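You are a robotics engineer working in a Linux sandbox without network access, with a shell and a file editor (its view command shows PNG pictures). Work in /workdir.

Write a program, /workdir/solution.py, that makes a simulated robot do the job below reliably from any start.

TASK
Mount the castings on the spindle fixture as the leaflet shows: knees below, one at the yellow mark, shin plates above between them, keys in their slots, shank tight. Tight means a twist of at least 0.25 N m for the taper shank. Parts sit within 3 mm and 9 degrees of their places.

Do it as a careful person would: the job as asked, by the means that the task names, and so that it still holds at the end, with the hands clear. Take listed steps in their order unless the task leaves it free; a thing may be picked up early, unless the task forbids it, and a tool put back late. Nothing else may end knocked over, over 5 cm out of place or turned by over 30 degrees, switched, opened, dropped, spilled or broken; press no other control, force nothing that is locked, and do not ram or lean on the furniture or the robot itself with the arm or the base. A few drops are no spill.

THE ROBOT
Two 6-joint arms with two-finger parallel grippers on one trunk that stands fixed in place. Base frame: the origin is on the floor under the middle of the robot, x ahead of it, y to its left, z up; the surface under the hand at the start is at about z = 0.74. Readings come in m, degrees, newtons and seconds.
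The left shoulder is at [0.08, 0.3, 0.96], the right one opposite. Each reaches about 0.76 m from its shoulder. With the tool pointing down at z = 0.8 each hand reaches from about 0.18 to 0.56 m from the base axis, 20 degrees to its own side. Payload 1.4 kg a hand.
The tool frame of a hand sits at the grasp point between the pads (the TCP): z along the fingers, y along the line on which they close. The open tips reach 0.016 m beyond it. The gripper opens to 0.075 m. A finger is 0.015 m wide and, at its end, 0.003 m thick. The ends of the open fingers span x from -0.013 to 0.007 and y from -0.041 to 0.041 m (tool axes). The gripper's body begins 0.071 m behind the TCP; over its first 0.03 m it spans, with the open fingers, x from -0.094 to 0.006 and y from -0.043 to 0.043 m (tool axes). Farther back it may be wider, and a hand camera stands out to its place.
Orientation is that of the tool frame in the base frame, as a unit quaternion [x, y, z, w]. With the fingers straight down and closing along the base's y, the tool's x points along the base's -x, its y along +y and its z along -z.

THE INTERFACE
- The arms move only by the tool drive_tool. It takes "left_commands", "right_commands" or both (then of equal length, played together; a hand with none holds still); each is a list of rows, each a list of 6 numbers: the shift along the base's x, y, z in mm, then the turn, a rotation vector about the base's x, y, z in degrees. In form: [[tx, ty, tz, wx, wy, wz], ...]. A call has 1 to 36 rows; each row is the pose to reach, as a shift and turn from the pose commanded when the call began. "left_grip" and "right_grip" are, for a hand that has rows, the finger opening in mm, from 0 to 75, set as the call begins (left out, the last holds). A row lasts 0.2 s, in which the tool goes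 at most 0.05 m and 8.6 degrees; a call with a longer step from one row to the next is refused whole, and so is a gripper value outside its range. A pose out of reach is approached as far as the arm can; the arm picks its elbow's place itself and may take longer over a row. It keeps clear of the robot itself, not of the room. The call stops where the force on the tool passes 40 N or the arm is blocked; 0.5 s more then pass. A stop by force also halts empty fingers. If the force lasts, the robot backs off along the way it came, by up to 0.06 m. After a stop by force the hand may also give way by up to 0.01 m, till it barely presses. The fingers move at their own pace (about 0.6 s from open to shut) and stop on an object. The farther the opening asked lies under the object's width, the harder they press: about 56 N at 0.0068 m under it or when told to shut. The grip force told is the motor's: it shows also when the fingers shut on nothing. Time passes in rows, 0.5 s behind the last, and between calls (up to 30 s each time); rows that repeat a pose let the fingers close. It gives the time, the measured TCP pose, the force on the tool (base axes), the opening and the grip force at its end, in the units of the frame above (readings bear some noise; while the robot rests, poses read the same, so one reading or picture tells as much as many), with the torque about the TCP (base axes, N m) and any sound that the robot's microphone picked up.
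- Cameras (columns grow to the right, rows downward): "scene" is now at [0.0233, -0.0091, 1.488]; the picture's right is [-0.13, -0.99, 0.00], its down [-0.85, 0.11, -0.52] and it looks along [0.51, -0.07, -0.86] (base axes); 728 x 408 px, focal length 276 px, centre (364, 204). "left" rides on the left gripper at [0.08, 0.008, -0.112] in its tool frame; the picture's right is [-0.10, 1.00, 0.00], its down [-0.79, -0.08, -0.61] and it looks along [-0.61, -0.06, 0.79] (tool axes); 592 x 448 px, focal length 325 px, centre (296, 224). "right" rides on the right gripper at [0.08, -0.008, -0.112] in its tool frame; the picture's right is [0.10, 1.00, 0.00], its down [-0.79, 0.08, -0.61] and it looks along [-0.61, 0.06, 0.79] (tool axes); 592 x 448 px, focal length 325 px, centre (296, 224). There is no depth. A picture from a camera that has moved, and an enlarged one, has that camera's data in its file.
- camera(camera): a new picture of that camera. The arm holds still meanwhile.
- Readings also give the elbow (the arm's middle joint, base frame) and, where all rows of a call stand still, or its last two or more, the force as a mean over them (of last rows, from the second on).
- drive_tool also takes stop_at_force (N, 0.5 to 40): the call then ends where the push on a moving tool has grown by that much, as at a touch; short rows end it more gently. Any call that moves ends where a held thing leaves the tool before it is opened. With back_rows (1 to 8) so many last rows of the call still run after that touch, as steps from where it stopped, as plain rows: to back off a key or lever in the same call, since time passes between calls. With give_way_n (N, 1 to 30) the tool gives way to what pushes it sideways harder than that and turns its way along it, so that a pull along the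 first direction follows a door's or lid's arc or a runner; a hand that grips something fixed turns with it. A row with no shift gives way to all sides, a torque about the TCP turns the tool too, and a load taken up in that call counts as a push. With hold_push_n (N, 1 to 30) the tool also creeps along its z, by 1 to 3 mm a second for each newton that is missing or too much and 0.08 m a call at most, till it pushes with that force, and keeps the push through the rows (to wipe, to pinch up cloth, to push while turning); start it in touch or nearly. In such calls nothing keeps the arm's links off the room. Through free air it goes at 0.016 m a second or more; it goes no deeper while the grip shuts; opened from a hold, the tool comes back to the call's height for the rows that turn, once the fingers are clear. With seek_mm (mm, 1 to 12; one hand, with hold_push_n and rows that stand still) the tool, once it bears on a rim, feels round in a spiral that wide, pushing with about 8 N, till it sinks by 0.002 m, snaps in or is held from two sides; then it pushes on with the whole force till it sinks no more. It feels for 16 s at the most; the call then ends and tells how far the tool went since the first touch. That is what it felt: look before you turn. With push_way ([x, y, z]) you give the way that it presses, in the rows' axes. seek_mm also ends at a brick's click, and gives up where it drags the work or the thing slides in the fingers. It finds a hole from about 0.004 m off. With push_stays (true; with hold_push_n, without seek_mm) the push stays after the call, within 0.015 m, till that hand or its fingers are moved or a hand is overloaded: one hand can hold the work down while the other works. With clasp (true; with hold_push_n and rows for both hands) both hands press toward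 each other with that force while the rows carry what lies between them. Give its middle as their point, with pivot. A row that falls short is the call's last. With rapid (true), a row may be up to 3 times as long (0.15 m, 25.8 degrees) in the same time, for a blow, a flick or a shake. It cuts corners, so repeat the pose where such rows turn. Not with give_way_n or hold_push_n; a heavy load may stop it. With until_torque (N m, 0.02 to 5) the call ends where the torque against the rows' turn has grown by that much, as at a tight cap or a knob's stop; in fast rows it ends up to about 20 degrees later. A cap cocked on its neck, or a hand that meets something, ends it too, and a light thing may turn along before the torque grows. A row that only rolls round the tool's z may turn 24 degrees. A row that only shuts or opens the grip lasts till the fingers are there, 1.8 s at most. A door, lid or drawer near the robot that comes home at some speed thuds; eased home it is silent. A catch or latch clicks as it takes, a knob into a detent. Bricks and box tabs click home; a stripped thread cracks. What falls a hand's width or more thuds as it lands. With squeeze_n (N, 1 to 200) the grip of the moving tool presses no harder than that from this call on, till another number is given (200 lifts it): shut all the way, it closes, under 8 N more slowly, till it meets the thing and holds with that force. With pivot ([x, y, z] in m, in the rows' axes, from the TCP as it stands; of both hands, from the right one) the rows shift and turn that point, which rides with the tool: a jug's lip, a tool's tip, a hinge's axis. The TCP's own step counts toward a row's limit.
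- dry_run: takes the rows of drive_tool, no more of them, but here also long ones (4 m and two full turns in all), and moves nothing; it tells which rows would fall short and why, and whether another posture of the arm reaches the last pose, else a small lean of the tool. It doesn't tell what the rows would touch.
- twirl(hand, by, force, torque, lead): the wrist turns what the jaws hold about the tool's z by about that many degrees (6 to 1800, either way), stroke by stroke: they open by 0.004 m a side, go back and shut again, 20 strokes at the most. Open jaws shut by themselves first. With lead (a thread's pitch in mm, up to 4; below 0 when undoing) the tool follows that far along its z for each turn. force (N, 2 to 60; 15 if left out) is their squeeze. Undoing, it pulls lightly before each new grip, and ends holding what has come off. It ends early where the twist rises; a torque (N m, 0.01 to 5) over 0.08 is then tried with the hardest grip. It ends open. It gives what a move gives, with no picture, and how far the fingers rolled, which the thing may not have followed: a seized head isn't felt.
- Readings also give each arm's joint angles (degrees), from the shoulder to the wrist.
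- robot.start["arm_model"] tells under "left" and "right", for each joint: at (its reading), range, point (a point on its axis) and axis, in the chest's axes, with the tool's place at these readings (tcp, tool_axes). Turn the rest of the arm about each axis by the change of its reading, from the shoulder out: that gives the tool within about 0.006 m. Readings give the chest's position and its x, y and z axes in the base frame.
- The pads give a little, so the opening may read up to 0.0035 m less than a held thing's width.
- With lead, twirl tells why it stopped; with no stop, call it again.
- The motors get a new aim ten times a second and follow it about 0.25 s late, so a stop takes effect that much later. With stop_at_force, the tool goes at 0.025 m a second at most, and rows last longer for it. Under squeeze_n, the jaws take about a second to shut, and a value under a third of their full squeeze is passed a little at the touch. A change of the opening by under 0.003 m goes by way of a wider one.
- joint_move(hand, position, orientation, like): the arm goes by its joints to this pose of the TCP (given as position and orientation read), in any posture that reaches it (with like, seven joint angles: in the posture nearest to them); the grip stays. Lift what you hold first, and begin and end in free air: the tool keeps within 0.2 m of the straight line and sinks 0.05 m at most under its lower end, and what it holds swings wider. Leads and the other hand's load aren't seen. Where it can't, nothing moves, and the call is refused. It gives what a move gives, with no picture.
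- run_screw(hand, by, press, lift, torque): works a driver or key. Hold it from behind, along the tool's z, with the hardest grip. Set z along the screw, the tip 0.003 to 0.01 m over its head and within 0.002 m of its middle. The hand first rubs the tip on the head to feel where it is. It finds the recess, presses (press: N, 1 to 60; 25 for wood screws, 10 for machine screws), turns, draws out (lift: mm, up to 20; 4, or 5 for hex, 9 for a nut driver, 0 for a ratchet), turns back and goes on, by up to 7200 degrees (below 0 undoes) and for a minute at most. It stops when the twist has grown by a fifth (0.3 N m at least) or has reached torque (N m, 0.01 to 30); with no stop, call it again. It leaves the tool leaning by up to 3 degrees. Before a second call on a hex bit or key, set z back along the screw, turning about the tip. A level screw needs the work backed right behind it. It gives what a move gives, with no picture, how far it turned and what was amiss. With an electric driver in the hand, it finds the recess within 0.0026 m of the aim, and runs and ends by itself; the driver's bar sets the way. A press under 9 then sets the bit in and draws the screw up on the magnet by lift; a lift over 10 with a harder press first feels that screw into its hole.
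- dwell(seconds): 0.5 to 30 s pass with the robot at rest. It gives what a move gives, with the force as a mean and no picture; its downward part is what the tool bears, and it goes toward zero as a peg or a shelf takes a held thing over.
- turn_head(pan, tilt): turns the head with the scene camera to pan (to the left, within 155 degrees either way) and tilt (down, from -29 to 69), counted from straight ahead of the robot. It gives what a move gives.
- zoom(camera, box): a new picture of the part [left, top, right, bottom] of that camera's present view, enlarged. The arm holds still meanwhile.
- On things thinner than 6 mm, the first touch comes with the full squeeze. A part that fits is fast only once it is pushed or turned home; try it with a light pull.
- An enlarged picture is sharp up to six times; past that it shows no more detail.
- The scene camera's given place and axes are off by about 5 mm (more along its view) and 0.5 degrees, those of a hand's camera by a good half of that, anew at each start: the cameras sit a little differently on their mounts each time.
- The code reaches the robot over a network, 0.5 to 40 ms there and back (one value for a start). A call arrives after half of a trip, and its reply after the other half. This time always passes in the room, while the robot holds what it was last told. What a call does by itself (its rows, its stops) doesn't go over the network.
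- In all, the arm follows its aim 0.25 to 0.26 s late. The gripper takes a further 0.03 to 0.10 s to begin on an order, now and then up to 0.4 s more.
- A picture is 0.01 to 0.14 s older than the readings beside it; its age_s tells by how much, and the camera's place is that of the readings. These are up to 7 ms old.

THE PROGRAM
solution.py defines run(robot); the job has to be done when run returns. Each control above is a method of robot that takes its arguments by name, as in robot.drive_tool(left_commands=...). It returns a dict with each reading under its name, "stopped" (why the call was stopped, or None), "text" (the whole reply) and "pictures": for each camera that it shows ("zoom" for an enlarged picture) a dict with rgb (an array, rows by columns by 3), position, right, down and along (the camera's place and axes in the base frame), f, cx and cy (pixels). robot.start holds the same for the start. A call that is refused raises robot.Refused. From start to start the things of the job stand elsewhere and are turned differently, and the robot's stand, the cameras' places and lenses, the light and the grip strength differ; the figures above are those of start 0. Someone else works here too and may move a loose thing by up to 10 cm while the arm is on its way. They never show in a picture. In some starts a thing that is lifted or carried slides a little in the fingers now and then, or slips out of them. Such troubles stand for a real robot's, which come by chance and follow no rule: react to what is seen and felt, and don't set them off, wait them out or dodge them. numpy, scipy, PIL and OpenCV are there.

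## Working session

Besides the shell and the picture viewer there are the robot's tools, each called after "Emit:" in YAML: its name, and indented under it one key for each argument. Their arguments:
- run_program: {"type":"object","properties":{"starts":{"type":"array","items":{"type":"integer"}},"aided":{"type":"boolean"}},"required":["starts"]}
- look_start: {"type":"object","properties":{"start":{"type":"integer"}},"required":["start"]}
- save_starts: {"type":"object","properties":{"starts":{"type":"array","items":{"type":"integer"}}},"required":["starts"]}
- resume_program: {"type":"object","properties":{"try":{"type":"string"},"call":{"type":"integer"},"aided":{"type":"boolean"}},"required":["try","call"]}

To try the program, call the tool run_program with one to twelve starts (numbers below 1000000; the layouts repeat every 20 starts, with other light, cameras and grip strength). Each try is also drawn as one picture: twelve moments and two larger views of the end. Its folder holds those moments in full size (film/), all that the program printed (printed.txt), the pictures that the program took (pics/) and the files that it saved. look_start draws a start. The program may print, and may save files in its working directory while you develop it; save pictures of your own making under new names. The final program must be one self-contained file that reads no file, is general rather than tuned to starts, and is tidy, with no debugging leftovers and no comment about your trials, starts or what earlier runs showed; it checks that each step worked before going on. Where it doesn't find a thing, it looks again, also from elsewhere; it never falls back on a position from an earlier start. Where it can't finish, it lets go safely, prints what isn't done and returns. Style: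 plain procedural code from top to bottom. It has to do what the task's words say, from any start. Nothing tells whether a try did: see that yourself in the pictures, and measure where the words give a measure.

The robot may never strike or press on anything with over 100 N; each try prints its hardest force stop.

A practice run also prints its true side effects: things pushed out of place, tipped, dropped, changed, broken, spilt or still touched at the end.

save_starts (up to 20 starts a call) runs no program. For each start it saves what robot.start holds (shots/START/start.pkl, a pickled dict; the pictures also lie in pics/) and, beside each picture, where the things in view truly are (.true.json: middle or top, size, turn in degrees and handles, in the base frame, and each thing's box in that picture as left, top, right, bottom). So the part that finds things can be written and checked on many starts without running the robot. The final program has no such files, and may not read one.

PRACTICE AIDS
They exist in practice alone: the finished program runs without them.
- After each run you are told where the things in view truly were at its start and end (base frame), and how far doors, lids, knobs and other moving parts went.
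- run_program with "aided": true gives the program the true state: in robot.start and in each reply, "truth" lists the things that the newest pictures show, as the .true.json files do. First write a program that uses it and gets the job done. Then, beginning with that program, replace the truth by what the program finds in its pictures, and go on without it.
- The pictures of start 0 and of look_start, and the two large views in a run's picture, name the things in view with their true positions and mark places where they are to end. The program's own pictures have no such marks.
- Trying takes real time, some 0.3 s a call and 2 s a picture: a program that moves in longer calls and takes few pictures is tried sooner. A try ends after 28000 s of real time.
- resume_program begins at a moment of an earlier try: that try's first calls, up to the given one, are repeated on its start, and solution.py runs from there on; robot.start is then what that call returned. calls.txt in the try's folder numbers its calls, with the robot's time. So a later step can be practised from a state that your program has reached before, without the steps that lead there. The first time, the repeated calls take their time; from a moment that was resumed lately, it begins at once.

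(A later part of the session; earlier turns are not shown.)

```bash
cd /workdir && cat src/65_arm.py src/70_look.py
```

```text
# ---------------------------------------------------------------- where the hands truly are

def joint_terms(hand, q):
    """How each joint moves the tool, and the torque of the arm's weight on it."""
    frames, s = links(hand, q), SIDE[hand]
    axes = np.array([T[:3, :3] @ axis for T, axis in zip(frames, (Z * s, Y, Y, Y, X * s, Z * s))])
    p = np.array([T[:3, 3] for T in frames])
    centres = np.array([p[0], (p[1] + p[2]) / 2, (p[2] + p[3]) / 2, apply(frames[3], (0, 0, 55)), p[4], apply(frames[5], (5, 0, 75))])
    weights = np.array([0, 1.4, 1.0, 0.47, 0.4, 0.7]) * 9.81e-3
    torque = [-weights[j:] @ (centres[j:] - p[j]) @ np.cross(Z, axes[j]) for j in range(6)]
    return np.c_[np.cross(axes, p[6] - p[:6]), axes].T, np.array(torque)


def joint_errors(hand, q):
    e = ARMS[hand]["error"]
    return e[OFFSET] + e[SAG] * joint_terms(hand, q)[1] + e[BACKLASH] * ARMS[hand]["play"]


def true_pose(hand, T):
    """Where the tool is when it reads T."""
    e, q = ARMS[hand]["error"], inverse(hand, T)
    return changed(tool_at(hand, q + joint_errors(hand, q)), e[REST])


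def reading_for(hand, T):
    """The reading at which the tool truly is at T, or as near as it gets with the elbow a little bent."""
    q = posture(hand, changed(T, -ARMS[hand]["error"][REST]))
    q = q - joint_errors(hand, q)
    q[1:4] += max(FOREARM_KINK + 8 * RAD - q[2], 0) * np.array([-0.49, 1, -0.51])
    return forward(hand, np.clip(q, LIMITS[:, 0] + RAD, LIMITS[:, 1] - RAD))


def tool(hand):
    return true_pose(hand, ARMS[hand]["read"])


def error_effect(hand):
    """How each of the errors shifts and turns the tool where it is now."""
    arm, T = ARMS[hand], tool(hand)
    J, torque = joint_terms(hand, posture(hand, T))
    base = np.eye(6)
    base[:3, 3:] = np.cross(np.eye(3), T[:3, 3] - ROOT[hand]).T
    return np.c_[J, J * torque, J * arm["play"], base, np.r_[T[:3, :3], np.zeros((3, 3))], np.eye(6)]


def reading(reply, hand):
    return pose(np.array(reply[hand + "_position"]) * 1000, Rotation.from_quat(reply[hand + "_orientation"]).as_matrix())


def take_readings(reply, hand, path):
    """Notes where a hand got to along the path of commands; what it holds went with it."""
    arm, T = ARMS[hand], reading(reply, hand)
    q = inverse(hand, np.array([arm["read"], *path, T]))
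    q[1:-1] += q[-1] - q[-2]
    step = difference(T, arm["read"])
    for change in np.diff(q if norm(step[:3]) > 8 else q[[0, -1]], axis=0):
        arm["play"] = np.clip(arm["play"] - change / (0.3 * RAD), -1, 1)
    keep = np.ones(len(ERROR_SPREAD))
    keep[REST] = 0.95 * np.exp(-norm(step[:3]) / 200 - norm(step[3:]) / 0.7)
    arm["error"] = arm["error"] * keep
    arm["doubt"] = arm["doubt"] * np.outer(keep, keep) + np.diag((1 - keep ** 2 + 1e-5) * ERROR_SPREAD ** 2)
    arm.update(read=T, opening=reply[hand + "_grip_width"] * 1000, twist=reply[hand + "_moment"][2])
    if arm["part"]:
        arm["part"]["T"] = tool(hand) @ arm["hold"]
        if arm["opening"] < 3:
            arm["part"]["lost"], arm["part"] = "dropped", None


# ---------------------------------------------------------------- moving

STIFFNESS = np.array([80, 80, 80, 10, 10, 10]) * 1000.0
FRICTION = np.array([0.22, 0.2, 0.32, 0.32, 0.32, 0.3]) * RAD


def recover(robot, reply):
    """After a stop the commanded poses aren't known: they are set to those that are read. The stack may have been hit."""
    for hand, arm in ARMS.items():
        T = reading(reply, hand)
        arm.update(command=T, aim=T, sent=inverse(hand, T), lead=np.zeros(6))
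        with contextlib.suppress(robot.Refused):
            reply = robot.joint_move(hand=hand, position=reply[hand + "_position"], orientation=reply[hand + "_orientation"],
                                     like=reply[hand + "_joint angles"])
        take_readings(reply, hand, [])
    if STACK[0]:
        STACK[0]["lost"] = True


def drive(robot, hand, commands, grip=None, **options):
    """Sends a hand along commanded poses. False if it was stopped."""
    arm, path = ARMS[hand], []
    for start, T in zip([arm["command"], *commands], commands):
        step = difference(T, start)
        count = int(max(norm(step[:3]) / 48, norm(step[3:]) / (8.4 * RAD))) + 1
        path += [changed(start, step * (k + 1) / count) for k in range(count)]
    if grip is not None:
        options[hand + "_grip"] = float(grip)
    for k in range(0, len(path), 36):
        rows = [(difference(T, arm["command"]) / (1, 1, 1, RAD, RAD, RAD)).tolist() for T in path[k:k + 36]]
        reply = robot.drive_tool(**{hand + "_commands": rows}, **options)
        take_readings(reply, hand, path[k:k + 36])
        if reply["stopped"] or "out of reach" in reply["text"]:
            recover(robot, reply)
            return False
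        arm["command"] = path[k:k + 36][-1]
    return True


def paced(poses, pace):
    """Rows through the poses, at most so many mm apart, that start and end gently."""
    steps = np.array([difference(b, a) for a, b in zip(poses, poses[1:])])
    marks = np.r_[0, np.cumsum(np.maximum(norm(steps[:, :3]) / pace, norm(steps[:, 3:]) / (7.5 * RAD)) + 1e-6)]
    count = int(marks[-1] + 2.3)
    speeds = np.minimum(1, np.minimum(np.arange(count) + 1.5, np.arange(count, 0, -1)) / 2.5)
    at = np.interp(np.cumsum(speeds) / speeds.sum() * marks[-1], marks, np.arange(len(marks))) - 1e-9
    return [changed(poses[int(a)], steps[int(a)] * (a % 1)) for a in at]


def next_command(hand, T, press):
    """The command that brings the soft joints to the reading T: ahead of their friction, and bearing the held part.

    With press, the part is also pushed straight down at its middle by so many newtons."""
    arm, q = ARMS[hand], inverse(hand, T)
    J, torque = joint_terms(hand, q)
    arm["lead"] = np.clip(arm["lead"] + (q - arm["sent"]) / (0.75 * FRICTION), -1, 1)
    arm.update(aim=T, sent=q)
    force, lever = -press * Z, np.zeros(3)
    if arm["part"]:
        force = force + WEIGHT[arm["part"]["kind"]] * Z
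        lever = T[:3, :3] @ apply(arm["hold"], SHAPES[arm["part"]["kind"]]["middle"] * Z)
    q = q + np.r_[force, np.cross(lever, force)] @ J / STIFFNESS
    return forward(hand, q + arm["lead"] * (FRICTION + abs(torque) * (0, 0.035 * RAD, 0, 0, 0, 0)))


def glide(robot, hand, poses, pace, grip=None, press=0, **options):
    """Takes the tool straight from pose to pose, by so many mm a row."""
    aims = paced([ARMS[hand]["aim"], *(reading_for(hand, changed(T, ARMS[hand]["trim"])) for T in poses)], pace)
    return drive(robot, hand, [next_command(hand, T, press) for T in aims], grip, **options)


def trim(hand, T, gain):
    """Learns from a miss of the pose T how far the tool trails its commands."""
    most = np.diag(spread(12, 15, 3, 3))
    ARMS[hand]["trim"] = np.clip(ARMS[hand]["trim"] + gain * difference(T, tool(hand)), -most, most)


def settle(robot, hand, T, within, tries):
    """Corrects the tool until it is so near to T; its height counts for less."""
    for _ in range(tries):
        if norm(difference(T, tool(hand))[:3] * (1, 1, 0.6)) > within:
            trim(hand, T, 0.7)
            glide(robot, hand, [T], 4)


def other(hand):
    return HANDS[hand == "left"]


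def arms_gap(hand, tools):
    """How far the arm keeps from the other one in each of these tool poses, up to 50 mm."""
    tree = cKDTree(arm_points(other(hand), tool(other(hand))))
    hand_gap = tree.query(placed(tools, hand_points()), distance_upper_bound=50)[0].min(-1)
    return np.minimum(hand_gap, tree.query(arm_line(hand, tools))[0].min(-1) - ARM_RADIUS).clip(max=50)


def ways_off(hand, T):
    """The posture at T, and postures by way of which the arm may leave it: above it, nearer the shoulder, or behind the tool."""
    out = unit((T[:3, 3] - ROOT[hand]) * (1, 1, 0))
    shifts = [up * Z - back * out for up, back in ((0, 0), (35, 8), (80, 20), (150, 50), (230, 110), (30, 60), (90, 130))]
    q = posture(hand, np.array([shifted(T, shift) for shift in (*shifts, 20 * Z - 70 * T[:3, 2])]))
    return np.clip(q, *LIMITS.T + ARMS[hand]["error"][OFFSET])


def route(hand, T, opening=0):
    """Tool poses on a short way to T that keeps clear of everything."""
    arm, start = ARMS[hand], tool(hand)
    tree = obstacles(apart_from(arm["part"]), arm_points(other(hand), tool(other(hand))))
    load = apply(arm["hold"], thinned(SHAPES[arm["part"]["kind"]]["skin"], 9)) if arm["part"] else np.zeros((1, 3))
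    vias = [ways_off(hand, end) for end in (start, T)]
    ways = [np.array([vias[0][0], a, b, vias[1][0]]) for a, b in itertools.product(*vias)]
    spans = [norm(np.diff(way, axis=0) * (450, 350, 300, 200, 170, 100)) for way in ways]
    least, best = np.inf, None
    for span, way in sorted(zip(spans, ways), key=lambda pair: pair[0].sum()):
        if span.sum() < least:
            q = np.concatenate([np.linspace(a, b, int(length / 25) + 2)[1:] for a, b, length in zip(way, way[1:], span)])
            tools = np.array([tool_at(hand, each) for each in [way[0], *q]])
            gaps = np.array([*clearances(hand, tools, max(opening, arm["opening"]), tree, 25), gap(tools, [load], tree, 25), arms_gap(hand, tools) / 2])
            wanted = np.minimum(*(gaps[:, [k]] + 0.3 * norm(tools[:, :3, 3] - tools[k, :3, 3]) for k in (0, -1)))
            lack = np.maximum(1 - (gaps + 1) / np.clip(wanted, 3, 25), 0)
            cost = span.sum() + 1500 * lack.max() ** 2 + 100 * (lack ** 2).sum()
            if cost < least:
                least, best = cost, tools[1:]
                lacks = lack.max(1)  # dev
    log("travel", hand, T[:3, 3], "lack", lacks[3], lacks[:3].max())
    return best


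def travel(robot, hand, T, grip=None):
    """Takes a hand through free air to T. False if it doesn't get there, or loses what it holds."""
    arm, load = ARMS[hand], ARMS[hand]["part"]
    arm["trim"] = arm["trim"] / 2
    for _ in range(3):
        arrived = glide(robot, hand, route(hand, T, grip or 0), 24 if load else 34, grip)
        if arrived or arm["part"] is not load or norm(difference(T, tool(hand))[:3]) < 25:
            return arm["part"] is load
        glide(robot, hand, [shifted(tool(hand), 40 * Z - 30 * unit(tool(hand)[:3, 3] - ROOT[hand]))], 15)
    return False


# ---------------------------------------------------------------- looking

def camera_pose(picture):
    axes = np.array([picture["right"], picture["down"], picture["along"]]).T
    return pose(np.array(picture["position"]) * 1000, Rotation.from_matrix(axes).as_matrix())


def view_of(picture, T, hands=()):
    return dict(rgb=picture["rgb"], f=picture["f"], centre=np.array([picture["cx"], picture["cy"]]) - 0.5, T=T, hands=list(hands), levels={})


def start_arm(robot, hand):
    """Sets up a hand's state; the fingers in its own picture tell how its camera is mounted."""
    T, picture = reading(robot.start, hand), robot.start["pictures"][hand]
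    view, opening = view_of(picture, inv(T) @ camera_pose(picture)), robot.start[hand + "_grip_width"] * 1000
    fingers, upper, fits = gripper_things(np.eye(4), opening)[:2], dict(view, rgb=view["rgb"][:330], levels={}), []
    for depth in (-10, -5, 0, 5, 10):
        D = pose(depth * view["T"][:3, 2])
        D = search(reduced(upper, 1), moved(D, fingers), 12)[0] @ D
        E, share, _ = align([upper], moved(D, fingers), spread(4, 4, 0.05, 0.05), scales=(1.2, 0.6, 0.3, 0.3))
        fits.append((share, E @ D))
    share, D = max(fits, key=lambda fit: fit[0])
    log("mount", hand, share, D[:3, 3])
    ARMS[hand] = dict(read=T, command=T, aim=T, sent=inverse(hand, T), trim=np.zeros(6), lead=np.zeros(6), play=np.zeros(6),
                      opening=opening, part=None, lens=view, mount=inv(D) @ view["T"],
                      error=np.zeros(len(ERROR_SPREAD)), doubt=np.diag(ERROR_SPREAD ** 2))


def aim(view, hand):
    view.update(T=tool(hand) @ ARMS[hand]["mount"], hands=[thing for each in HANDS for thing in gripper_things(tool(each), ARMS[each]["opening"])])
    return view


def snap(robot, hand, point, size):
    """A picture from a hand's camera that spans so many mm round the point."""
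    lens = aim(ARMS[hand]["lens"], hand)
    frame = np.array(lens["rgb"].shape[1::-1])
    half = frame / 2 * np.clip(lens["f"] * size / norm(point - lens["T"][:3, 3]) / frame[1], 1 / 6, 0.999)
    centre = np.clip(project(lens, point), half, frame - half)
    return aim(view_of(robot.zoom(camera=hand, box=np.r_[centre - half, centre + half].tolist())["pictures"]["zoom"], None), hand)


def take_bearings(view, hand, landmarks, rough=False):
    """Learns the arm's errors from where the landmarks show in its camera's view (a Kalman step).

    If they fit poorly and none of them can have been moved, it trusts less what it has learnt so far, and seeks them more widely."""
    arm, A = ARMS[hand], error_effect(hand)
    shapes, others = things(landmarks), things(apart_from(*landmarks))
    points = outline(view, shapes, others + view["hands"], 1000)[0]
    if len(points) < 40:
        return
    centre, plenty = np.median(points, 0), len(points) > 400
    least, best = 0.34 if plenty else 0.45, None
    A[:3] += np.cross(A[3:].T, centre - tool(hand)[:3, 3]).T
    for distrust in (0, 0.003, 0.1) if plenty and all(part.get("mounted") for part in landmarks) else (0,):
        doubt = arm["doubt"] + distrust * np.diag(ERROR_SPREAD ** 2)
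        S = A @ doubt @ A.T
        reach = 3 * np.sqrt(np.trace(S[:3, :3]))
        D = search(reduced(view, level_for(view, centre, 1.3)), shapes, reach, others + view["hands"])[0] if reach > 9 else np.eye(4)
        first = np.linalg.solve(np.linalg.cholesky(S), S[:, :3] @ np.linalg.solve(S[:3, :3], D[:3, 3]))
        scales = (4, 2.6, 1.3, 1.3, 0.6, 0.3)[0 if rough else 1 if distrust else 3:]
        D, share, firm = align([view], shapes, np.linalg.cholesky(S), others, centre, scales, first)
        log("bearings", hand, share, apply(D, centre) - centre, rotvec(D) / RAD, "reach", reach, len(points))
        if share > max(least, 0.43 if distrust else 0):
            least, best = share + 0.04, (doubt, S, np.r_[apply(D, centre) - centre, rotvec(D)], firm)
        if share > 0.46:
            break
    if best:
        doubt, S, change, firm = best
        firm = np.linalg.solve(np.eye(6) + firm @ (S + spread(0.2, 0.2, 0.1, 0.1) ** 2), firm) * (not rough)
        arm["error"] = arm["error"] - doubt @ A.T @ np.linalg.solve(S, change)
        arm["doubt"] = doubt - doubt @ A.T @ (firm + firm.T) / 2 @ A @ doubt
        aim(view, hand)
        if arm["part"]:
            arm["part"]["T"] = tool(hand) @ arm["hold"]


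def measure(views, part, doubt, reach=0, centre=None, guesses=(), ample=0.12):
    """Corrects a part's pose from the views; False if they don't show it there.

    Unless it fits amply well, the guesses at how it may have moved are tried too."""
    others, least, fits = things(apart_from(part)), SEEN[part["kind"]], []
    for guess in (np.eye(4), *guesses):
        shapes = moved(guess, things([part]))
        shifts = [search(reduced(view, level_for(view, middle(part), 0.8)), shapes, reach, others + view["hands"])[0] for view in views if reach]
        for D in [np.eye(4)] + [D for D in shifts if norm(D[:3, 3]) > 2]:
            E, share, _ = align(views, moved(D, shapes), doubt, others, centre, (1.2, 0.6, 0.3, 0.3))
            fits.append((share, E @ D @ guess))
        share, D = max(fits, key=lambda fit: fit[0])
        if share > least + ample:
            break
    log("measure", part["kind"], share, apply(D, middle(part)) - middle(part), rotvec(D) / RAD, views=views, part=part, D=D)
    if share > least:
        part["T"] = D @ part["T"]
    return share > least


def looking_pose(point, way, slope, distance):
    """The tool pose in which its camera looks past the fingers at the point, in that direction and so steeply down."""
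    T = turn(Z, way) @ turn(Y, 105 + slope)
    return shifted(T, point - distance * rot(Z * way * RAD) @ rot(Y * slope * RAD) @ X - apply(T, (80, 0, -112)))


def watch(robot, hand, points, others, keep_off=(), sides=(), distances=(330, 400, 470)):
    """Puts a hand where its camera sees the points past the other things, and not along the given directions.

    It keeps off the other arm, also in the given poses of that arm's tool."""
    centre, now = points.mean(0), tool(hand)
    tools = np.array([now] + [looking_pose(centre, *each) for each in itertools.product(range(-120, 121, 10), (20, 30, 40, 52), distances)])
    tree = obstacles(PARTS, *(arm_points(other(hand), T) for T in (tool(other(hand)), *keep_off)))
    costs = 2 * shortfall(leeway(hand, tools), 3, 15)
    k = np.flatnonzero(np.isfinite(costs))
    costs[k] += 3 * shortfall(np.minimum(*clearances(hand, tools[k], 75, tree, 80)), 42, 80)
    for k in np.flatnonzero(np.isfinite(costs)):
        lens = dict(ARMS[hand]["lens"], T=tools[k] @ ARMS[hand]["mount"])
        ray = centre - lens["T"][:3, 3]
        lost = hidden(lens["T"][:3, 3], points - 14 * unit(ray), others + gripper_things(tools[k], 75)) | ~inside(lens, project(lens, points), 25)
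        costs[k] += 6 * lost.mean() + norm(ray) / 200 + norm(tools[k, :3, 3] - now[:3, 3]) / 1000 + 0.4 * (k > 0)
        costs[k] += max([4 * (unit(ray) @ side) ** (2 * len(sides) ** 2) for side in sides], default=0)
    log("watch", hand, costs.min(), costs[0])
    for k in costs.argsort()[:min(np.isfinite(costs).sum(), 30)]:
        if k == 0:
            return
        if arms_gap(hand, route(hand, tools[k], 75)).min() > min(35, arms_gap(hand, now) - 3):
            travel(robot, hand, tools[k], 75)
            return
    park(robot, hand)


def park(robot, hand):
    """Swings a hand aside, out of the head camera's view of the table."""
    T = turn(Z, -72 * SIDE[hand], (170, -620 * SIDE[hand], 1000)) @ turn(Y, 160)
    if norm(difference(T, tool(hand))[:3]) > 40:
        travel(robot, hand, T)


def make_way(robot, hand, T, further=()):
    """Sends the other hand aside if it is in this one's way to T, or of its further poses."""
    if arms_gap(hand, np.array([T, *further])).min() < 40 or arms_gap(hand, route(hand, T)).min() < 35:
        park(robot, other(hand))


def overview(robot):
    """An enlarged view of the whole table from the head, with the hands aside."""
    for hand in HANDS:
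        park(robot, hand)
    picture = robot.start["pictures"]["scene"]
    frame = np.array(picture["rgb"].shape[1::-1])
    size = frame * picture["f"] / 1200
    corners = [frame / 2 + size * (i, j) for j in (-1, 0) for i in (-1.5, -0.5, 0.5)]
    tiles = [robot.zoom(camera="scene", box=np.r_[corner, corner + size].tolist())["pictures"]["zoom"] for corner in corners]
    view = stitched([view_of(tile, camera_pose(tile)) for tile in tiles])
    return view | (PARTS[0]["head"] if PARTS else regions(reduced(view, 1)))


def find_fixture(robot):
    """Finds the fixture and its yellow mark. As it stands level on the table, it tells how the head camera truly sits."""
    for pan, tilt in ((0, 58), (0, 54), (12, 60), (-12, 60)):
        robot.turn_head(pan=pan, tilt=tilt)
        view = overview(robot)
        for fixture in find(view, "fixture", 1, []):
            seen = align([view], things([fixture]), spread(5, 8, 0.7, 1), scales=(1.3, 0.7, 0.7))[0] @ fixture["T"]
            level = turn(Z, np.arctan2(seen[1, 0], seen[0, 0]) / RAD, (*seen[:2, 3], TABLE))
            view["T"] = level @ inv(seen) @ view["T"]
            PARTS.append(dict(kind="fixture", T=level, mounted=True, head={key: view[key] for key in ("T", "table", "foreign")}))
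            CLUTTER.append(clutter(view))
            return view
    return None


def missing(kind):
    return COUNT[kind] - sum(part["kind"] == kind for part in PARTS)


def survey(robot, view=None, doubted=None):
    """Checks the loose parts from the head camera, and finds those that stand elsewhere now, except of a doubted kind."""
    view = view or overview(robot)
    PARTS[:] = [part for part in PARTS if not part.get("lost")]
    for part in [part for part in PARTS if not part.get("mounted")]:
        others = apart_from(part)
        if hidden(view["T"][:3, 3], outline(view, things([part]), (), 200)[0], things(others)).mean() < 0.5:
            if align([view], things([part]), spread(2, 0.3, 0.2, 3), things(others), scales=(1.3, 0.7, 0.7))[1] < SEEN[part["kind"]]:
                PARTS[:] = others
    for kind in COUNT:
        PARTS.extend(find(view, kind, missing(kind) * (kind != doubted), PARTS))
    log("survey", [(kind, missing(kind)) for kind in COUNT if missing(kind)], views=[view])
    return view


def wide_view(robot, hand, spot, sides=()):
    """A hand's view of the surroundings of a spot, from another side than those given."""
    park(robot, other(hand))
    watch(robot, hand, grid(25, 25) + spot, things(PARTS), (), sides, (260, 320, 400))
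    view = snap(robot, hand, spot, 450)
    take_bearings(view, hand, PARTS)
    return view


def close_views(robot, spot, size):
    """Views of a spot from three sides, by the nearer hand."""
    hand, views = HANDS[int(spot[1] < 0)], []
    for _ in range(3):
        wide_view(robot, hand, spot, [unit(spot - view["T"][:3, 3]) for view in views])
        views.append(snap(robot, hand, spot, size))
    return views


def hiding_places(robot, view, kind):
    """Where a missing part may be: at what the overview leaves unexplained, or behind the stack."""
    places = spots(view, kind, PARTS)[:8]
    yield from places[:1]
    if places:
        fits = matches([view], kind, places, PARTS, attitudes(kind, False) + attitudes(kind, True))
        yield from [middle(fit) for k, fit in enumerate(fits) if all(norm(middle(fit) - middle(better)) > 30 for better in fits[:k])][:2]
    behind = PARTS[0]["T"][:3, 3] + (70, 0, 20)
    for hand in HANDS:
        seen = spots(wide_view(robot, hand, behind, [X]), kind, PARTS)
        yield from [spot for spot in seen if norm(spot - behind) < 150 and norm(np.concatenate(CLUTTER) - spot).min() > 25][:2]
    yield from places[1:5]


def hunt(robot, view, kind):
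    """Looks closely at place after place for a missing part, standing or fallen."""
    visited = []
    for spot in hiding_places(robot, view, kind):
        if all(norm(spot - before) > 20 for before in visited):
            visited.append(spot)
            views = close_views(robot, spot, 90 + 2 * SHAPES[kind]["radius"])
            part = max((matches(views, kind, [spot], PARTS, attitudes(kind, fallen))[0] for fallen in (False, True)), key=lambda fit: fit["score"])
            log("NOTE hunt", kind, spot, part["score"], middle(part), part["T"][2, 2], views=views)
            half_turn = part["T"] @ turn(Z, 180) @ inv(part["T"])
            if part["score"] > SEEN[kind] + 0.1 * (kind not in CASTINGS) and measure(views, part, spread(2, 2, 3, 3), guesses=[half_turn], ample=1):
                PARTS.append(part)
                return True
    return False


def find_missing(robot, view):
    for kind in COUNT:
        while missing(kind) and kind != "tray" and hunt(robot, view, kind):
            pass


def calibrate(robot, hand):
    """Looks at the fixture from a few sides to learn the arm's errors."""
    centre = PARTS[0]["T"][:3, 3] + 40 * Z
    bearing = np.arctan2(*(centre - ROOT[hand])[1::-1]) / RAD
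    for way, slope in ((45, 50), (0, 50), (20, 35)):
        travel(robot, hand, looking_pose(centre, bearing + SIDE[hand] * way, slope, 380), 75)
        view = snap(robot, hand, centre, 400)
        take_bearings(view, hand, PARTS[:1], rough=True)
        take_bearings(view, hand, PARTS)
    park(robot, hand)
```

```bash
cd /workdir && cat src/60_plan.py src/85_screw.py src/90_main.py
```

```text
# ---------------------------------------------------------------- choosing grasps, and stops on the way to change them

# Ways to hold a part: directions in which the tool may lean, a point of the part, its x and z on the pads,
# the part's width there, the height that the fingers stay above, and a cost.
STEM_HOLD = (range(0, 360, 45), (0, 0, 8), (0, 9), 10, None, 1)
HOLDS = dict(
    deck=[((0, 180), (33, 0, 6), (0, 11), 17.8, 1.5, 0), ((0, 180), (67, 0, 7), (0, 10), 33, 1.5, 1.5)],
    bush=[((0,), (0, 0, 26), (-1, 7), 24, 17.5, 0), ((90,), (0, 0, 26), (-1, 7), 19, 17.5, 0),
          ((0,), (0, 0, 30), (0, 12), 24, 24, 4), ((90,), (0, 0, 30), (0, 12), 19, 24, 4),
          ((0,), (0, 0, 25), (0, 17), 24, None, 3), ((90,), (0, 0, 25), (0, 17), 19, None, 3),
          ((0,), (0, 0, 8), (0, 11), 24, None, 2), ((90,), (0, 0, 8), (0, 11), 19, None, 2)],
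    knee=[((0, 180), (0, 0, 44), (-3, 13), 50.6, None, 0), ((0, 180), (0, 0, 42), (-3, 21), 50.6, None, 3),
          ((90, 270), (0, 0, 42), (-8, -10), 48, None, 1), STEM_HOLD],
    shin=[((0, 180), (1.5, 0, 42), (-3, 4), 59, None, 0), ((90, 270), (-1, 0, 42), (-9, -12), 36.8, None, 0), STEM_HOLD],
    spacer=[((0,), (0, 0, 50), (-2, 4), 28, None, 0), ((0,), (0, 0, 45), (0, 9), 28, None, 1)],
    collar=[((0,), (0, 0, 11), (0, 9), 42, 4, 0)],
    flange=[((0,), (0, 0, 4), (3, 13), 54, 1.5, 0)],
    shank=[((0,), (0, 0, 10), (1, 10), 41.4, 5, 0)])
STOP_COST, HANDOVER_COST = 3.0, 7.0


@functools.cache
def grasps(kind):
    """Tool poses in the part's axes, with the width and the cost of each."""
    tree, found = cKDTree(SHAPES[kind]["skin"]), []
    for ways, point, (x, z), width, floor, cost in HOLDS[kind]:
        for way, lean in itertools.product(ways, [*range(-170, -20, 10), *range(-20, 60, 5), 57.5, *range(60, 181, 10)]):
            G = turn(Z, way, point) @ turn(Y, 180 - lean) @ pose((-x, 0, -z))
            if floor is not None and -45 < lean < 70:
                G = shifted(G, Z * max(floor - apply(G, FINGER_POINTS)[:, 2].min(), 0))
            if tree.query(apply(G, np.r_[finger_points(width + 7), hand_points(width + 16)]))[0].min() > 2.5:
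                found.append((G, width, cost))
    return tuple(map(np.array, zip(*found)))


def opening_for(width, twist=0):
    return np.minimum(width + 16 + 0.7 * abs(twist), 75)


def shortfall(value, scant, ample):
    """A cost that is 0 for an ample value and 1 for a scant one, and soon grows without bound below that."""
    lack = np.maximum((ample - value) / (ample - scant), 0)
    return np.where(lack > 1.2, np.inf, lack ** 2 + 20 * np.maximum(lack - 1, 0))


def stroke_costs(hand, tools, openings, rise, tree):
    """How awkward it is to go straight down to each of the tool poses; infinite where it can't be done."""
    heights = [pose(Z * z) for z in np.linspace(0, rise, int(rise / 40) + 2 if rise else 1)]
    q, room = posture(hand, tools), np.minimum(leeway(hand, tools), leeway(hand, heights[-1] @ tools))
    costs = 4 * shortfall(room, 0, 12) + 0.3 * (q[:, 4] - np.pi / 2) ** 2 + 0.1 * q[:, 5] ** 2
    tight = np.where(placed(tools, BODY_POINTS[::8])[..., 2].min(1) < TABLE, np.inf, 0)
    for up in heights:
        k = np.flatnonzero(np.isfinite(costs + tight))
        fingers, body = clearances(hand, up @ tools[k], openings[k], tree)
        tight[k] = np.maximum(tight[k], 2 * shortfall(fingers, 2.5, 7) + 4 * shortfall(body, 6, 20))
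    return costs + tight


def access(kind, site, tree, twists=(0,)):
    """For each hand and grasp at a site: the least cost, the pose of the part to grasp it as, and the opening.

    A part that stands free may be grasped askew by one of the twists: the closing fingers turn it."""
    G, widths, _ = grasps(kind)
    centre = apply(site["T"], SHAPES[kind]["middle"])
    poses = np.concatenate([about(centre, np.r_[0, 0, 0, 0, 0, a * RAD]) @ site["T"] @ symmetries(kind) for a in twists])
    askew = np.repeat(twists, len(poses) // len(twists))[:, None]
    tools, openings = (poses[:, None] @ G).reshape(-1, 4, 4), opening_for(widths, askew)
    costs = np.array([stroke_costs(hand, tools, openings.ravel(), site["rise"], tree).reshape(len(poses), -1) for hand in HANDS])
    costs = costs + abs(askew) / 4
    best = costs.argmin(1)
    return costs.min(1), poses[best], openings[best, np.arange(len(G))]


def site_on(support, offset, rims, rise, play=7.5):
    """A place for a part on or in another.

    It comes down from the height rise, may catch at the heights of the rims, and may end askew by so many degrees of play."""
    return dict(T=support["T"] @ offset, support=support, rims=rims, rise=rise, play=play)


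def free_places(part, tree):
    """Places on the table with room for the part, the handiest first."""
    need, ahead = SHAPES[part["kind"]]["radius"] + 15, PARTS[0]["T"][0, 3]
    points = grid(300, 20) + (ahead - 120, 0, TABLE)
    points = points[(points[:, 0] > ahead - 160) & (points[:, 0] < ahead + 40)]
    room = np.minimum(tree.query(points + 8 * Z)[0], need + 40)
    merit, places = np.where(room > need, 3 * room - abs(points[:, 1]) - points[:, 0], -np.inf), []
    while len(places) < 3 and np.isfinite(merit.max()):
        places.append(points[merit.argmax()])
        merit[norm(points - places[-1]) < 70] = -np.inf
    return places


def on_table(T):
    return dict(T=T, support=None, rims=[0], rise=45, play=15)


def stops(part, tree):
    """Sites where the part can be left upright in order to grasp it anew."""
    if part["kind"] not in CASTINGS:
        return [on_table(turn(Z, a, place)) for place in free_places(part, tree) for a in (0, 45, 90, 135)]
    others = [other for other in apart_from(part) if not other.get("lost")]
    holes = [(other, cup, CUP_DEPTH) for other in others if other["kind"] == "tray" for cup in CUPS]
    holes += [(other, (0, 0, 17.3), 16.7) for other in others if other["kind"] == "bush" and other.get("mounted")]
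    taken = [middle(other) for other in others if other["kind"] in CASTINGS]
    free = [hole for hole in holes if all(norm(point - apply(hole[0]["T"], hole[1]) - 25 * Z) > 58 for point in taken)]
    return [site_on(support, turn(Z, a, point), [depth], 45, 15) for support, point, depth in free
            for a in range(0, 360, 30) if a % 180 or support["kind"] == "tray"]


def handovers(kind, held):
    """The costs of each hand's grasps if the part comes from the other hand, with that hand's grasp and the part's pose."""
    G, widths, _ = grasps(kind)
    poses = [pose((350, 0, 1040), R) for R in Rotation.random(150, 0).as_matrix()]
    reach = np.array([[4 * shortfall(leeway(hand, T @ G), 5, 20) for T in poses] for hand in HANDS])
    takers = placed(G, np.concatenate([finger_points(opening_for(widths)), np.tile(BODY_POINTS, (len(G), 1, 1))], 1))
    costs, ways = np.full(held.shape, np.inf), {}
    for giver, g in zip(*np.nonzero(held < held.min() + 3)):
        apart = np.full(len(G), np.inf)
        k = np.flatnonzero(G[:, :3, 2] @ G[g, :3, 2] < -0.15)
        giving = cKDTree(apply(G[g], hand_points(opening_for(widths[g]))))
        apart[k] = 3 * shortfall(giving.query(takers[k], distance_upper_bound=20)[0].min(1), 5, 20)
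        total = held[giver, g] + reach[giver, :, g, None] + reach[1 - giver] + apart
        for j in np.flatnonzero(total.min(0) < costs[1 - giver]):
            costs[1 - giver, j], ways[1 - giver, j] = total[:, j].min(), (g, poses[total[:, j].argmin()])
    return costs + HANDOVER_COST, ways


def next_move(part, goal, direct):
    """The first move of the cheapest way to bring the part to the goal, or None."""
    kind, tree = part["kind"], obstacles(apart_from(part))
    G, widths, grasp_costs = grasps(kind)
    grasp_costs = np.tile(grasp_costs.astype(float), (2, 1))
    for hand, failed in SHUNNED:
        grasp_costs[HANDS.index(hand)] += 2 * (norm(rotvec(G @ inv(failed))) < 22 * RAD)
    twists = (0, -12, 12, -24, 24, -34, 34)[:1 if kind not in ("bush", "knee") else 5 if direct else 7]
    held, starts, openings = access(kind, on_table(part["T"]), tree, twists)
    if not np.isfinite(held).any():
        return None
    options, holds = [(*access(kind, goal, tree)[:2], goal)], [(held + grasp_costs, None)]
    if not direct:
        between = [(*access(kind, site, tree)[:2], site) for site in stops(part, tree)]
        for _ in range(3):
            onward = np.min([costs for costs, _, _ in options], 0) + grasp_costs
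            options[1:] = [(costs + STOP_COST + (costs + onward).min(), poses, site) for costs, poses, site in between]
    onward = np.array([costs for costs, _, _ in options])
    while not direct and len(holds) < 3 and holds[-1][0].min() + HANDOVER_COST + 3 < min((costs + onward).min() for costs, _ in holds):
        costs, ways = handovers(kind, holds[-1][0])
        holds.append((costs + grasp_costs, ways))
    total = np.array([costs + onward for costs, _ in holds])
    if not np.isfinite(total).any():
        return None
    count, k, h, g = np.unravel_index(total.argmin(), total.shape)
    move = dict(cost=total.min(), part=part, site=options[k][2], end=options[k][1][h, g], placer=HANDS[h], grips=[])
    for _, ways in holds[count::-1]:
        before, T = ways[h, g] if ways else (None, starts[h, g])
        move["grips"].insert(0, dict(hand=HANDS[h], G=G[g], T=T, width=widths[g], opening=opening_for(widths[g]) if ways else openings[h, g]))
        h, g = 1 - h, before
    return move


def on_spindle(part):
    return norm(apply(inv(PARTS[0]["T"]), middle(part))[:2]) < 9


def best_move(kind, goal):
    """The cheapest next move of a loose part towards the goal.

    One that blocks the goal goes first, then those that the growing stack would shut in."""
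    loose = [part for part in PARTS if part["kind"] == kind and not part.get("mounted")]
    loose = [part for part in loose if norm(middle(part)[:2] - goal["T"][:2, 3]) < 25] or loose
    close = [norm(part["T"][:2, 3] - PARTS[0]["T"][:2, 3]) < 110 + SHAPES[kind]["radius"] for part in loose]
    moves = []
    for urgent, direct in itertools.product((True, False), repeat=2):
        moves += filter(None, [next_move(part, goal, direct or on_spindle(part)) for part, is_close in zip(loose, close) if is_close == urgent])
        if any(move["cost"] < (STOP_COST + 2 if direct else 12) for move in moves):
            break
    return min(moves, key=lambda move: move["cost"], default=None)


# ---------------------------------------------------------------- screwing the shank down

SHANK_SEAT = 176
TIGHT = 0.45    # N m as read: the 0.25 that are asked for, the friction of the wrist, and a margin


def longest_stroke(shank, hands, choice):
    """The hand and the grasp, with their turns about the shank, that turn it farthest clockwise at one go."""
    tree, best = obstacles(apart_from(shank)), (None, None, [])
    turns = np.array([turn(Z, -a) for a in range(0, 720, 5)])
    for hand, G in itertools.product(hands, choice):
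        good = stroke_costs(hand, pose(shank["T"][:3, 3]) @ turns @ G, np.full(len(turns), 62), 0, tree) < 2
        for ok, indices in itertools.groupby(range(len(turns)), good.__getitem__):
            stroke = turns[list(indices)]
            if ok and len(stroke) > len(best[2]):
                best = hand, G, stroke
    return best


def start_thread(robot, hand):
    """Turns the shank that has just been set on back, and then forward into its thread."""
    arm = ARMS[hand]
    _, G, turns = longest_stroke(arm["part"], [hand], [inv(arm["hold"])])
    tools = pose(apply(PARTS[0]["T"], (arm["part"]["T"][2, 3] - TABLE) * Z)) @ turns @ G
    make_way(robot, hand, tool(hand), [*tools, *pose(45 * Z) @ tools])
    glide(robot, hand, tools[nearest(tools, tool(hand))::-1], 8, press=3.5)
    glide(robot, hand, tools, 8, press=3.5)


def twist(robot, hand, tools, press):
    """One stroke on the shank, in short steps. True if it has withstood the tightening torque through two of them.

    The hand lets go while it still twists forward, so that it can't spring back and loosen the shank."""
    arm, firm, step = ARMS[hand], 0, tools[:1]
    settle(robot, hand, tools[0], 3, 3)
    set_grip(robot, hand, 0)
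    log("grip", arm["opening"], difference(tool(hand), tools[0]) / (1, 1, 1, RAD, RAD, RAD))
    while len(tools) and firm < 2 and 28 < arm["opening"] < 45:
        step, tools = np.split(tools, [1 if firm else 3])
        glide(robot, hand, step, 8, press=press)
        firm = firm + 1 if arm["twist"] > TIGHT else 0
        if arm["twist"] > 0.2: log("NOTE twist", arm["twist"])
    glide(robot, hand, step[-1:], 8, 68)
    return firm == 2


def tighten(robot):
    """Screws the shank down stroke by stroke, watched by the other hand, until it is at its seat and withstands the torque."""
    shank, jams, tight = STACK[-1], 0, False
    hand, G, turns = longest_stroke(shank, HANDS, [G for G in grasps("shank")[0] if G[2, 2] < -0.3])
    log("NOTE stroke", hand, len(turns), np.arccos(-G[2, 2]) / RAD, G[2, 0])
    tools, heights = pose(shank["T"][:3, 3]) @ turns @ G, [shank["T"][2, 3] - TABLE]
    hover = shifted(tools[len(tools) // 2], 45 * Z)
    make_way(robot, hand, hover)
    if not travel(robot, hand, hover, 68):
        return False
    watch(robot, other(hand), apply(shank["T"], grid(15, 15) + 8 * Z), things(apart_from(shank)), [*tools[::4], *pose(60 * Z) @ tools[::4]])
    while not tight and jams < 3 and len(heights) < 40:
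        glide(robot, hand, tools[nearest(tools, tool(hand))::-1], 8)
        withstood = twist(robot, hand, tools, 3 * (heights[-1] > heights[0] - 1))
        measure(look(robot, [other(hand)], middle(shank), shank), shank, spread(0.3, 1.5, 1, 0.01))
        heights.append(shank["T"][2, 3] - TABLE)
        log("height", heights[-1])
        shank["T"] = pose(apply(PARTS[0]["T"], heights[-1] * Z))
        tools = shank["T"] @ turns @ G
        tight, jams = withstood and heights[-1] < SHANK_SEAT + 2.5, jams + withstood
    glide(robot, hand, [shifted(tool(hand), 45 * Z)], 10)
    return tight
# ---------------------------------------------------------------- the job

SPINDLE_TOP, HEXAGON_TOP = 192.2, 160
DECKS = [step for step, kind in enumerate(ORDER) if kind == "deck"]


def site_for(step):
    """Where the part of this step of the leaflet goes. The far pockets of a deck are filled first."""
    kind, fixture, upper = ORDER[step], PARTS[0], step >= DECKS[1]
    if kind == "bush":
        pockets = [turn(Z, a) @ turn(Z, 180, (POCKET_RADIUS, 0, 3.8)) for a in (0, 120, 240)]
        pockets.sort(key=lambda T: -(site_for(DECKS[upper])["T"] @ T)[0, 3])
        return site_on(STACK[DECKS[upper]], pockets[step - DECKS[upper] - 1], [13.7], 35)
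    if kind in CASTINGS:
        bush = STACK[step - 3]
        outward = bush["T"][:3, 0] @ (bush["T"][:3, 3] - fixture["T"][:3, 3]) > 0
        return site_on(bush, turn(Z, 180 * outward, (0, 0, 11.2)), [22.8, 6], 45) | dict(deck=STACK[DECKS[upper]])
    z = dict(deck=118 if upper else 28, spacer=53, collar=143, flange=165, shank=184.8)[kind]
    return site_on(fixture, turn(Z, 0 if upper else 60, z * Z), [SPINDLE_TOP - z, HEXAGON_TOP - z], SPINDLE_TOP + 20 - z)


def inspect(robot):
    """Both hands look the stack over. A casting or a bare bush that has left its place counts as loose again."""
    centre = apply(PARTS[0]["T"], 100 * Z)
    for hand in HANDS:
        watch(robot, hand, centre + np.r_[grid(80, 80), [-70 * Z, 70 * Z]], [], sides=[X])
    views = look(robot, HANDS, centre, size=260)
    for step, part in reversed(list(enumerate(STACK))):
        if part:
            part["lost"] = False
            if part["kind"] in CASTINGS or part["kind"] == "bush" and not STACK[step + 3]:
                site = site_for(step)
                if not sits(robot, part, site, site["T"], views):
                    part["mounted"], STACK[step] = False, None


def mount_next(robot):
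    """Brings the next part to its site, by way of stops if need be. Whatever is in doubt is looked for again. False if it gives up."""
    step, dead_ends = STACK.index(None), 0
    kind = ORDER[step]
    stale = COUNT[kind] > 2 and kind != ORDER[step - 1]
    SHUNNED.clear()
    for _ in range(14):
        checkpoint(robot)
        if any(part.get("lost") == "dropped" or part.get("lost") and part.get("mounted") for part in PARTS):
            inspect(robot)
        if STACK.index(None) < step:
            return True
        lost = {part.get("lost") for part in PARTS}
        if stale or any(lost):
            find_missing(robot, survey(robot, doubted=kind if "dropped" in lost or len(SHUNNED) > 1 or dead_ends else None))
        site = site_for(step)
        move = best_move(kind, site)
        stale = move is None
        if move is None:
            log("NOTE no move", kind)
            dead_ends += 1
            for part in PARTS:
                part["lost"] = part["kind"] == kind and not part.get("mounted")
        else:
            log("MOVE", step, kind, ">".join(g["hand"][0] for g in move["grips"]), "goal" if move["site"] is site else "stop", move["cost"], move["grips"][0]["width"], middle(move["part"]), "tilt", np.arccos(-(move["end"] @ move["grips"][-1]["G"])[2, 2]) / RAD)
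            if not carry_out(robot, move):
                log("NOTE failed")
                SHUNNED.extend((grip["hand"], grip["G"]) for grip in move["grips"])
            elif move["site"] is site:
                move["part"]["mounted"], STACK[step] = True, move["part"]
                return True
        if dead_ends > 2 or any(ARMS[hand]["part"] for hand in HANDS):
            break
    return False


def assemble(robot):
    """Mounts part after part, and looks the stack over whenever a deck has been filled."""
    for _ in range(2 * len(ORDER)):
        if all(STACK) or not mount_next(robot):
            return
        if any(all(STACK[:step + 7]) and not STACK[step + 7] for step in DECKS):
            inspect(robot)


def prepare(robot):
    for hand in HANDS:
        start_arm(robot, hand)
    view = find_fixture(robot)
    if view:
        survey(robot, view)
        for hand in HANDS:
            calibrate(robot, hand)
        find_missing(robot, view)
    return view is not None


def run(robot):
    cv2.setNumThreads(1)
    if not prepare(robot):
        print("Nothing is done: the fixture wasn't found.")
        return
    assemble(robot)
    tight = all(STACK) and tighten(robot)
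    if tight:
        inspect(robot)
        assemble(robot)
    for hand in HANDS:
        if ARMS[hand]["part"]:
            put_aside(robot, hand, False)
        park(robot, hand)
    if not all(STACK):
        print("Not mounted:", ", ".join(kind for kind, part in zip(ORDER, STACK) if not part))
    if not tight:
        print("Not done: the shank isn't tight.")
```

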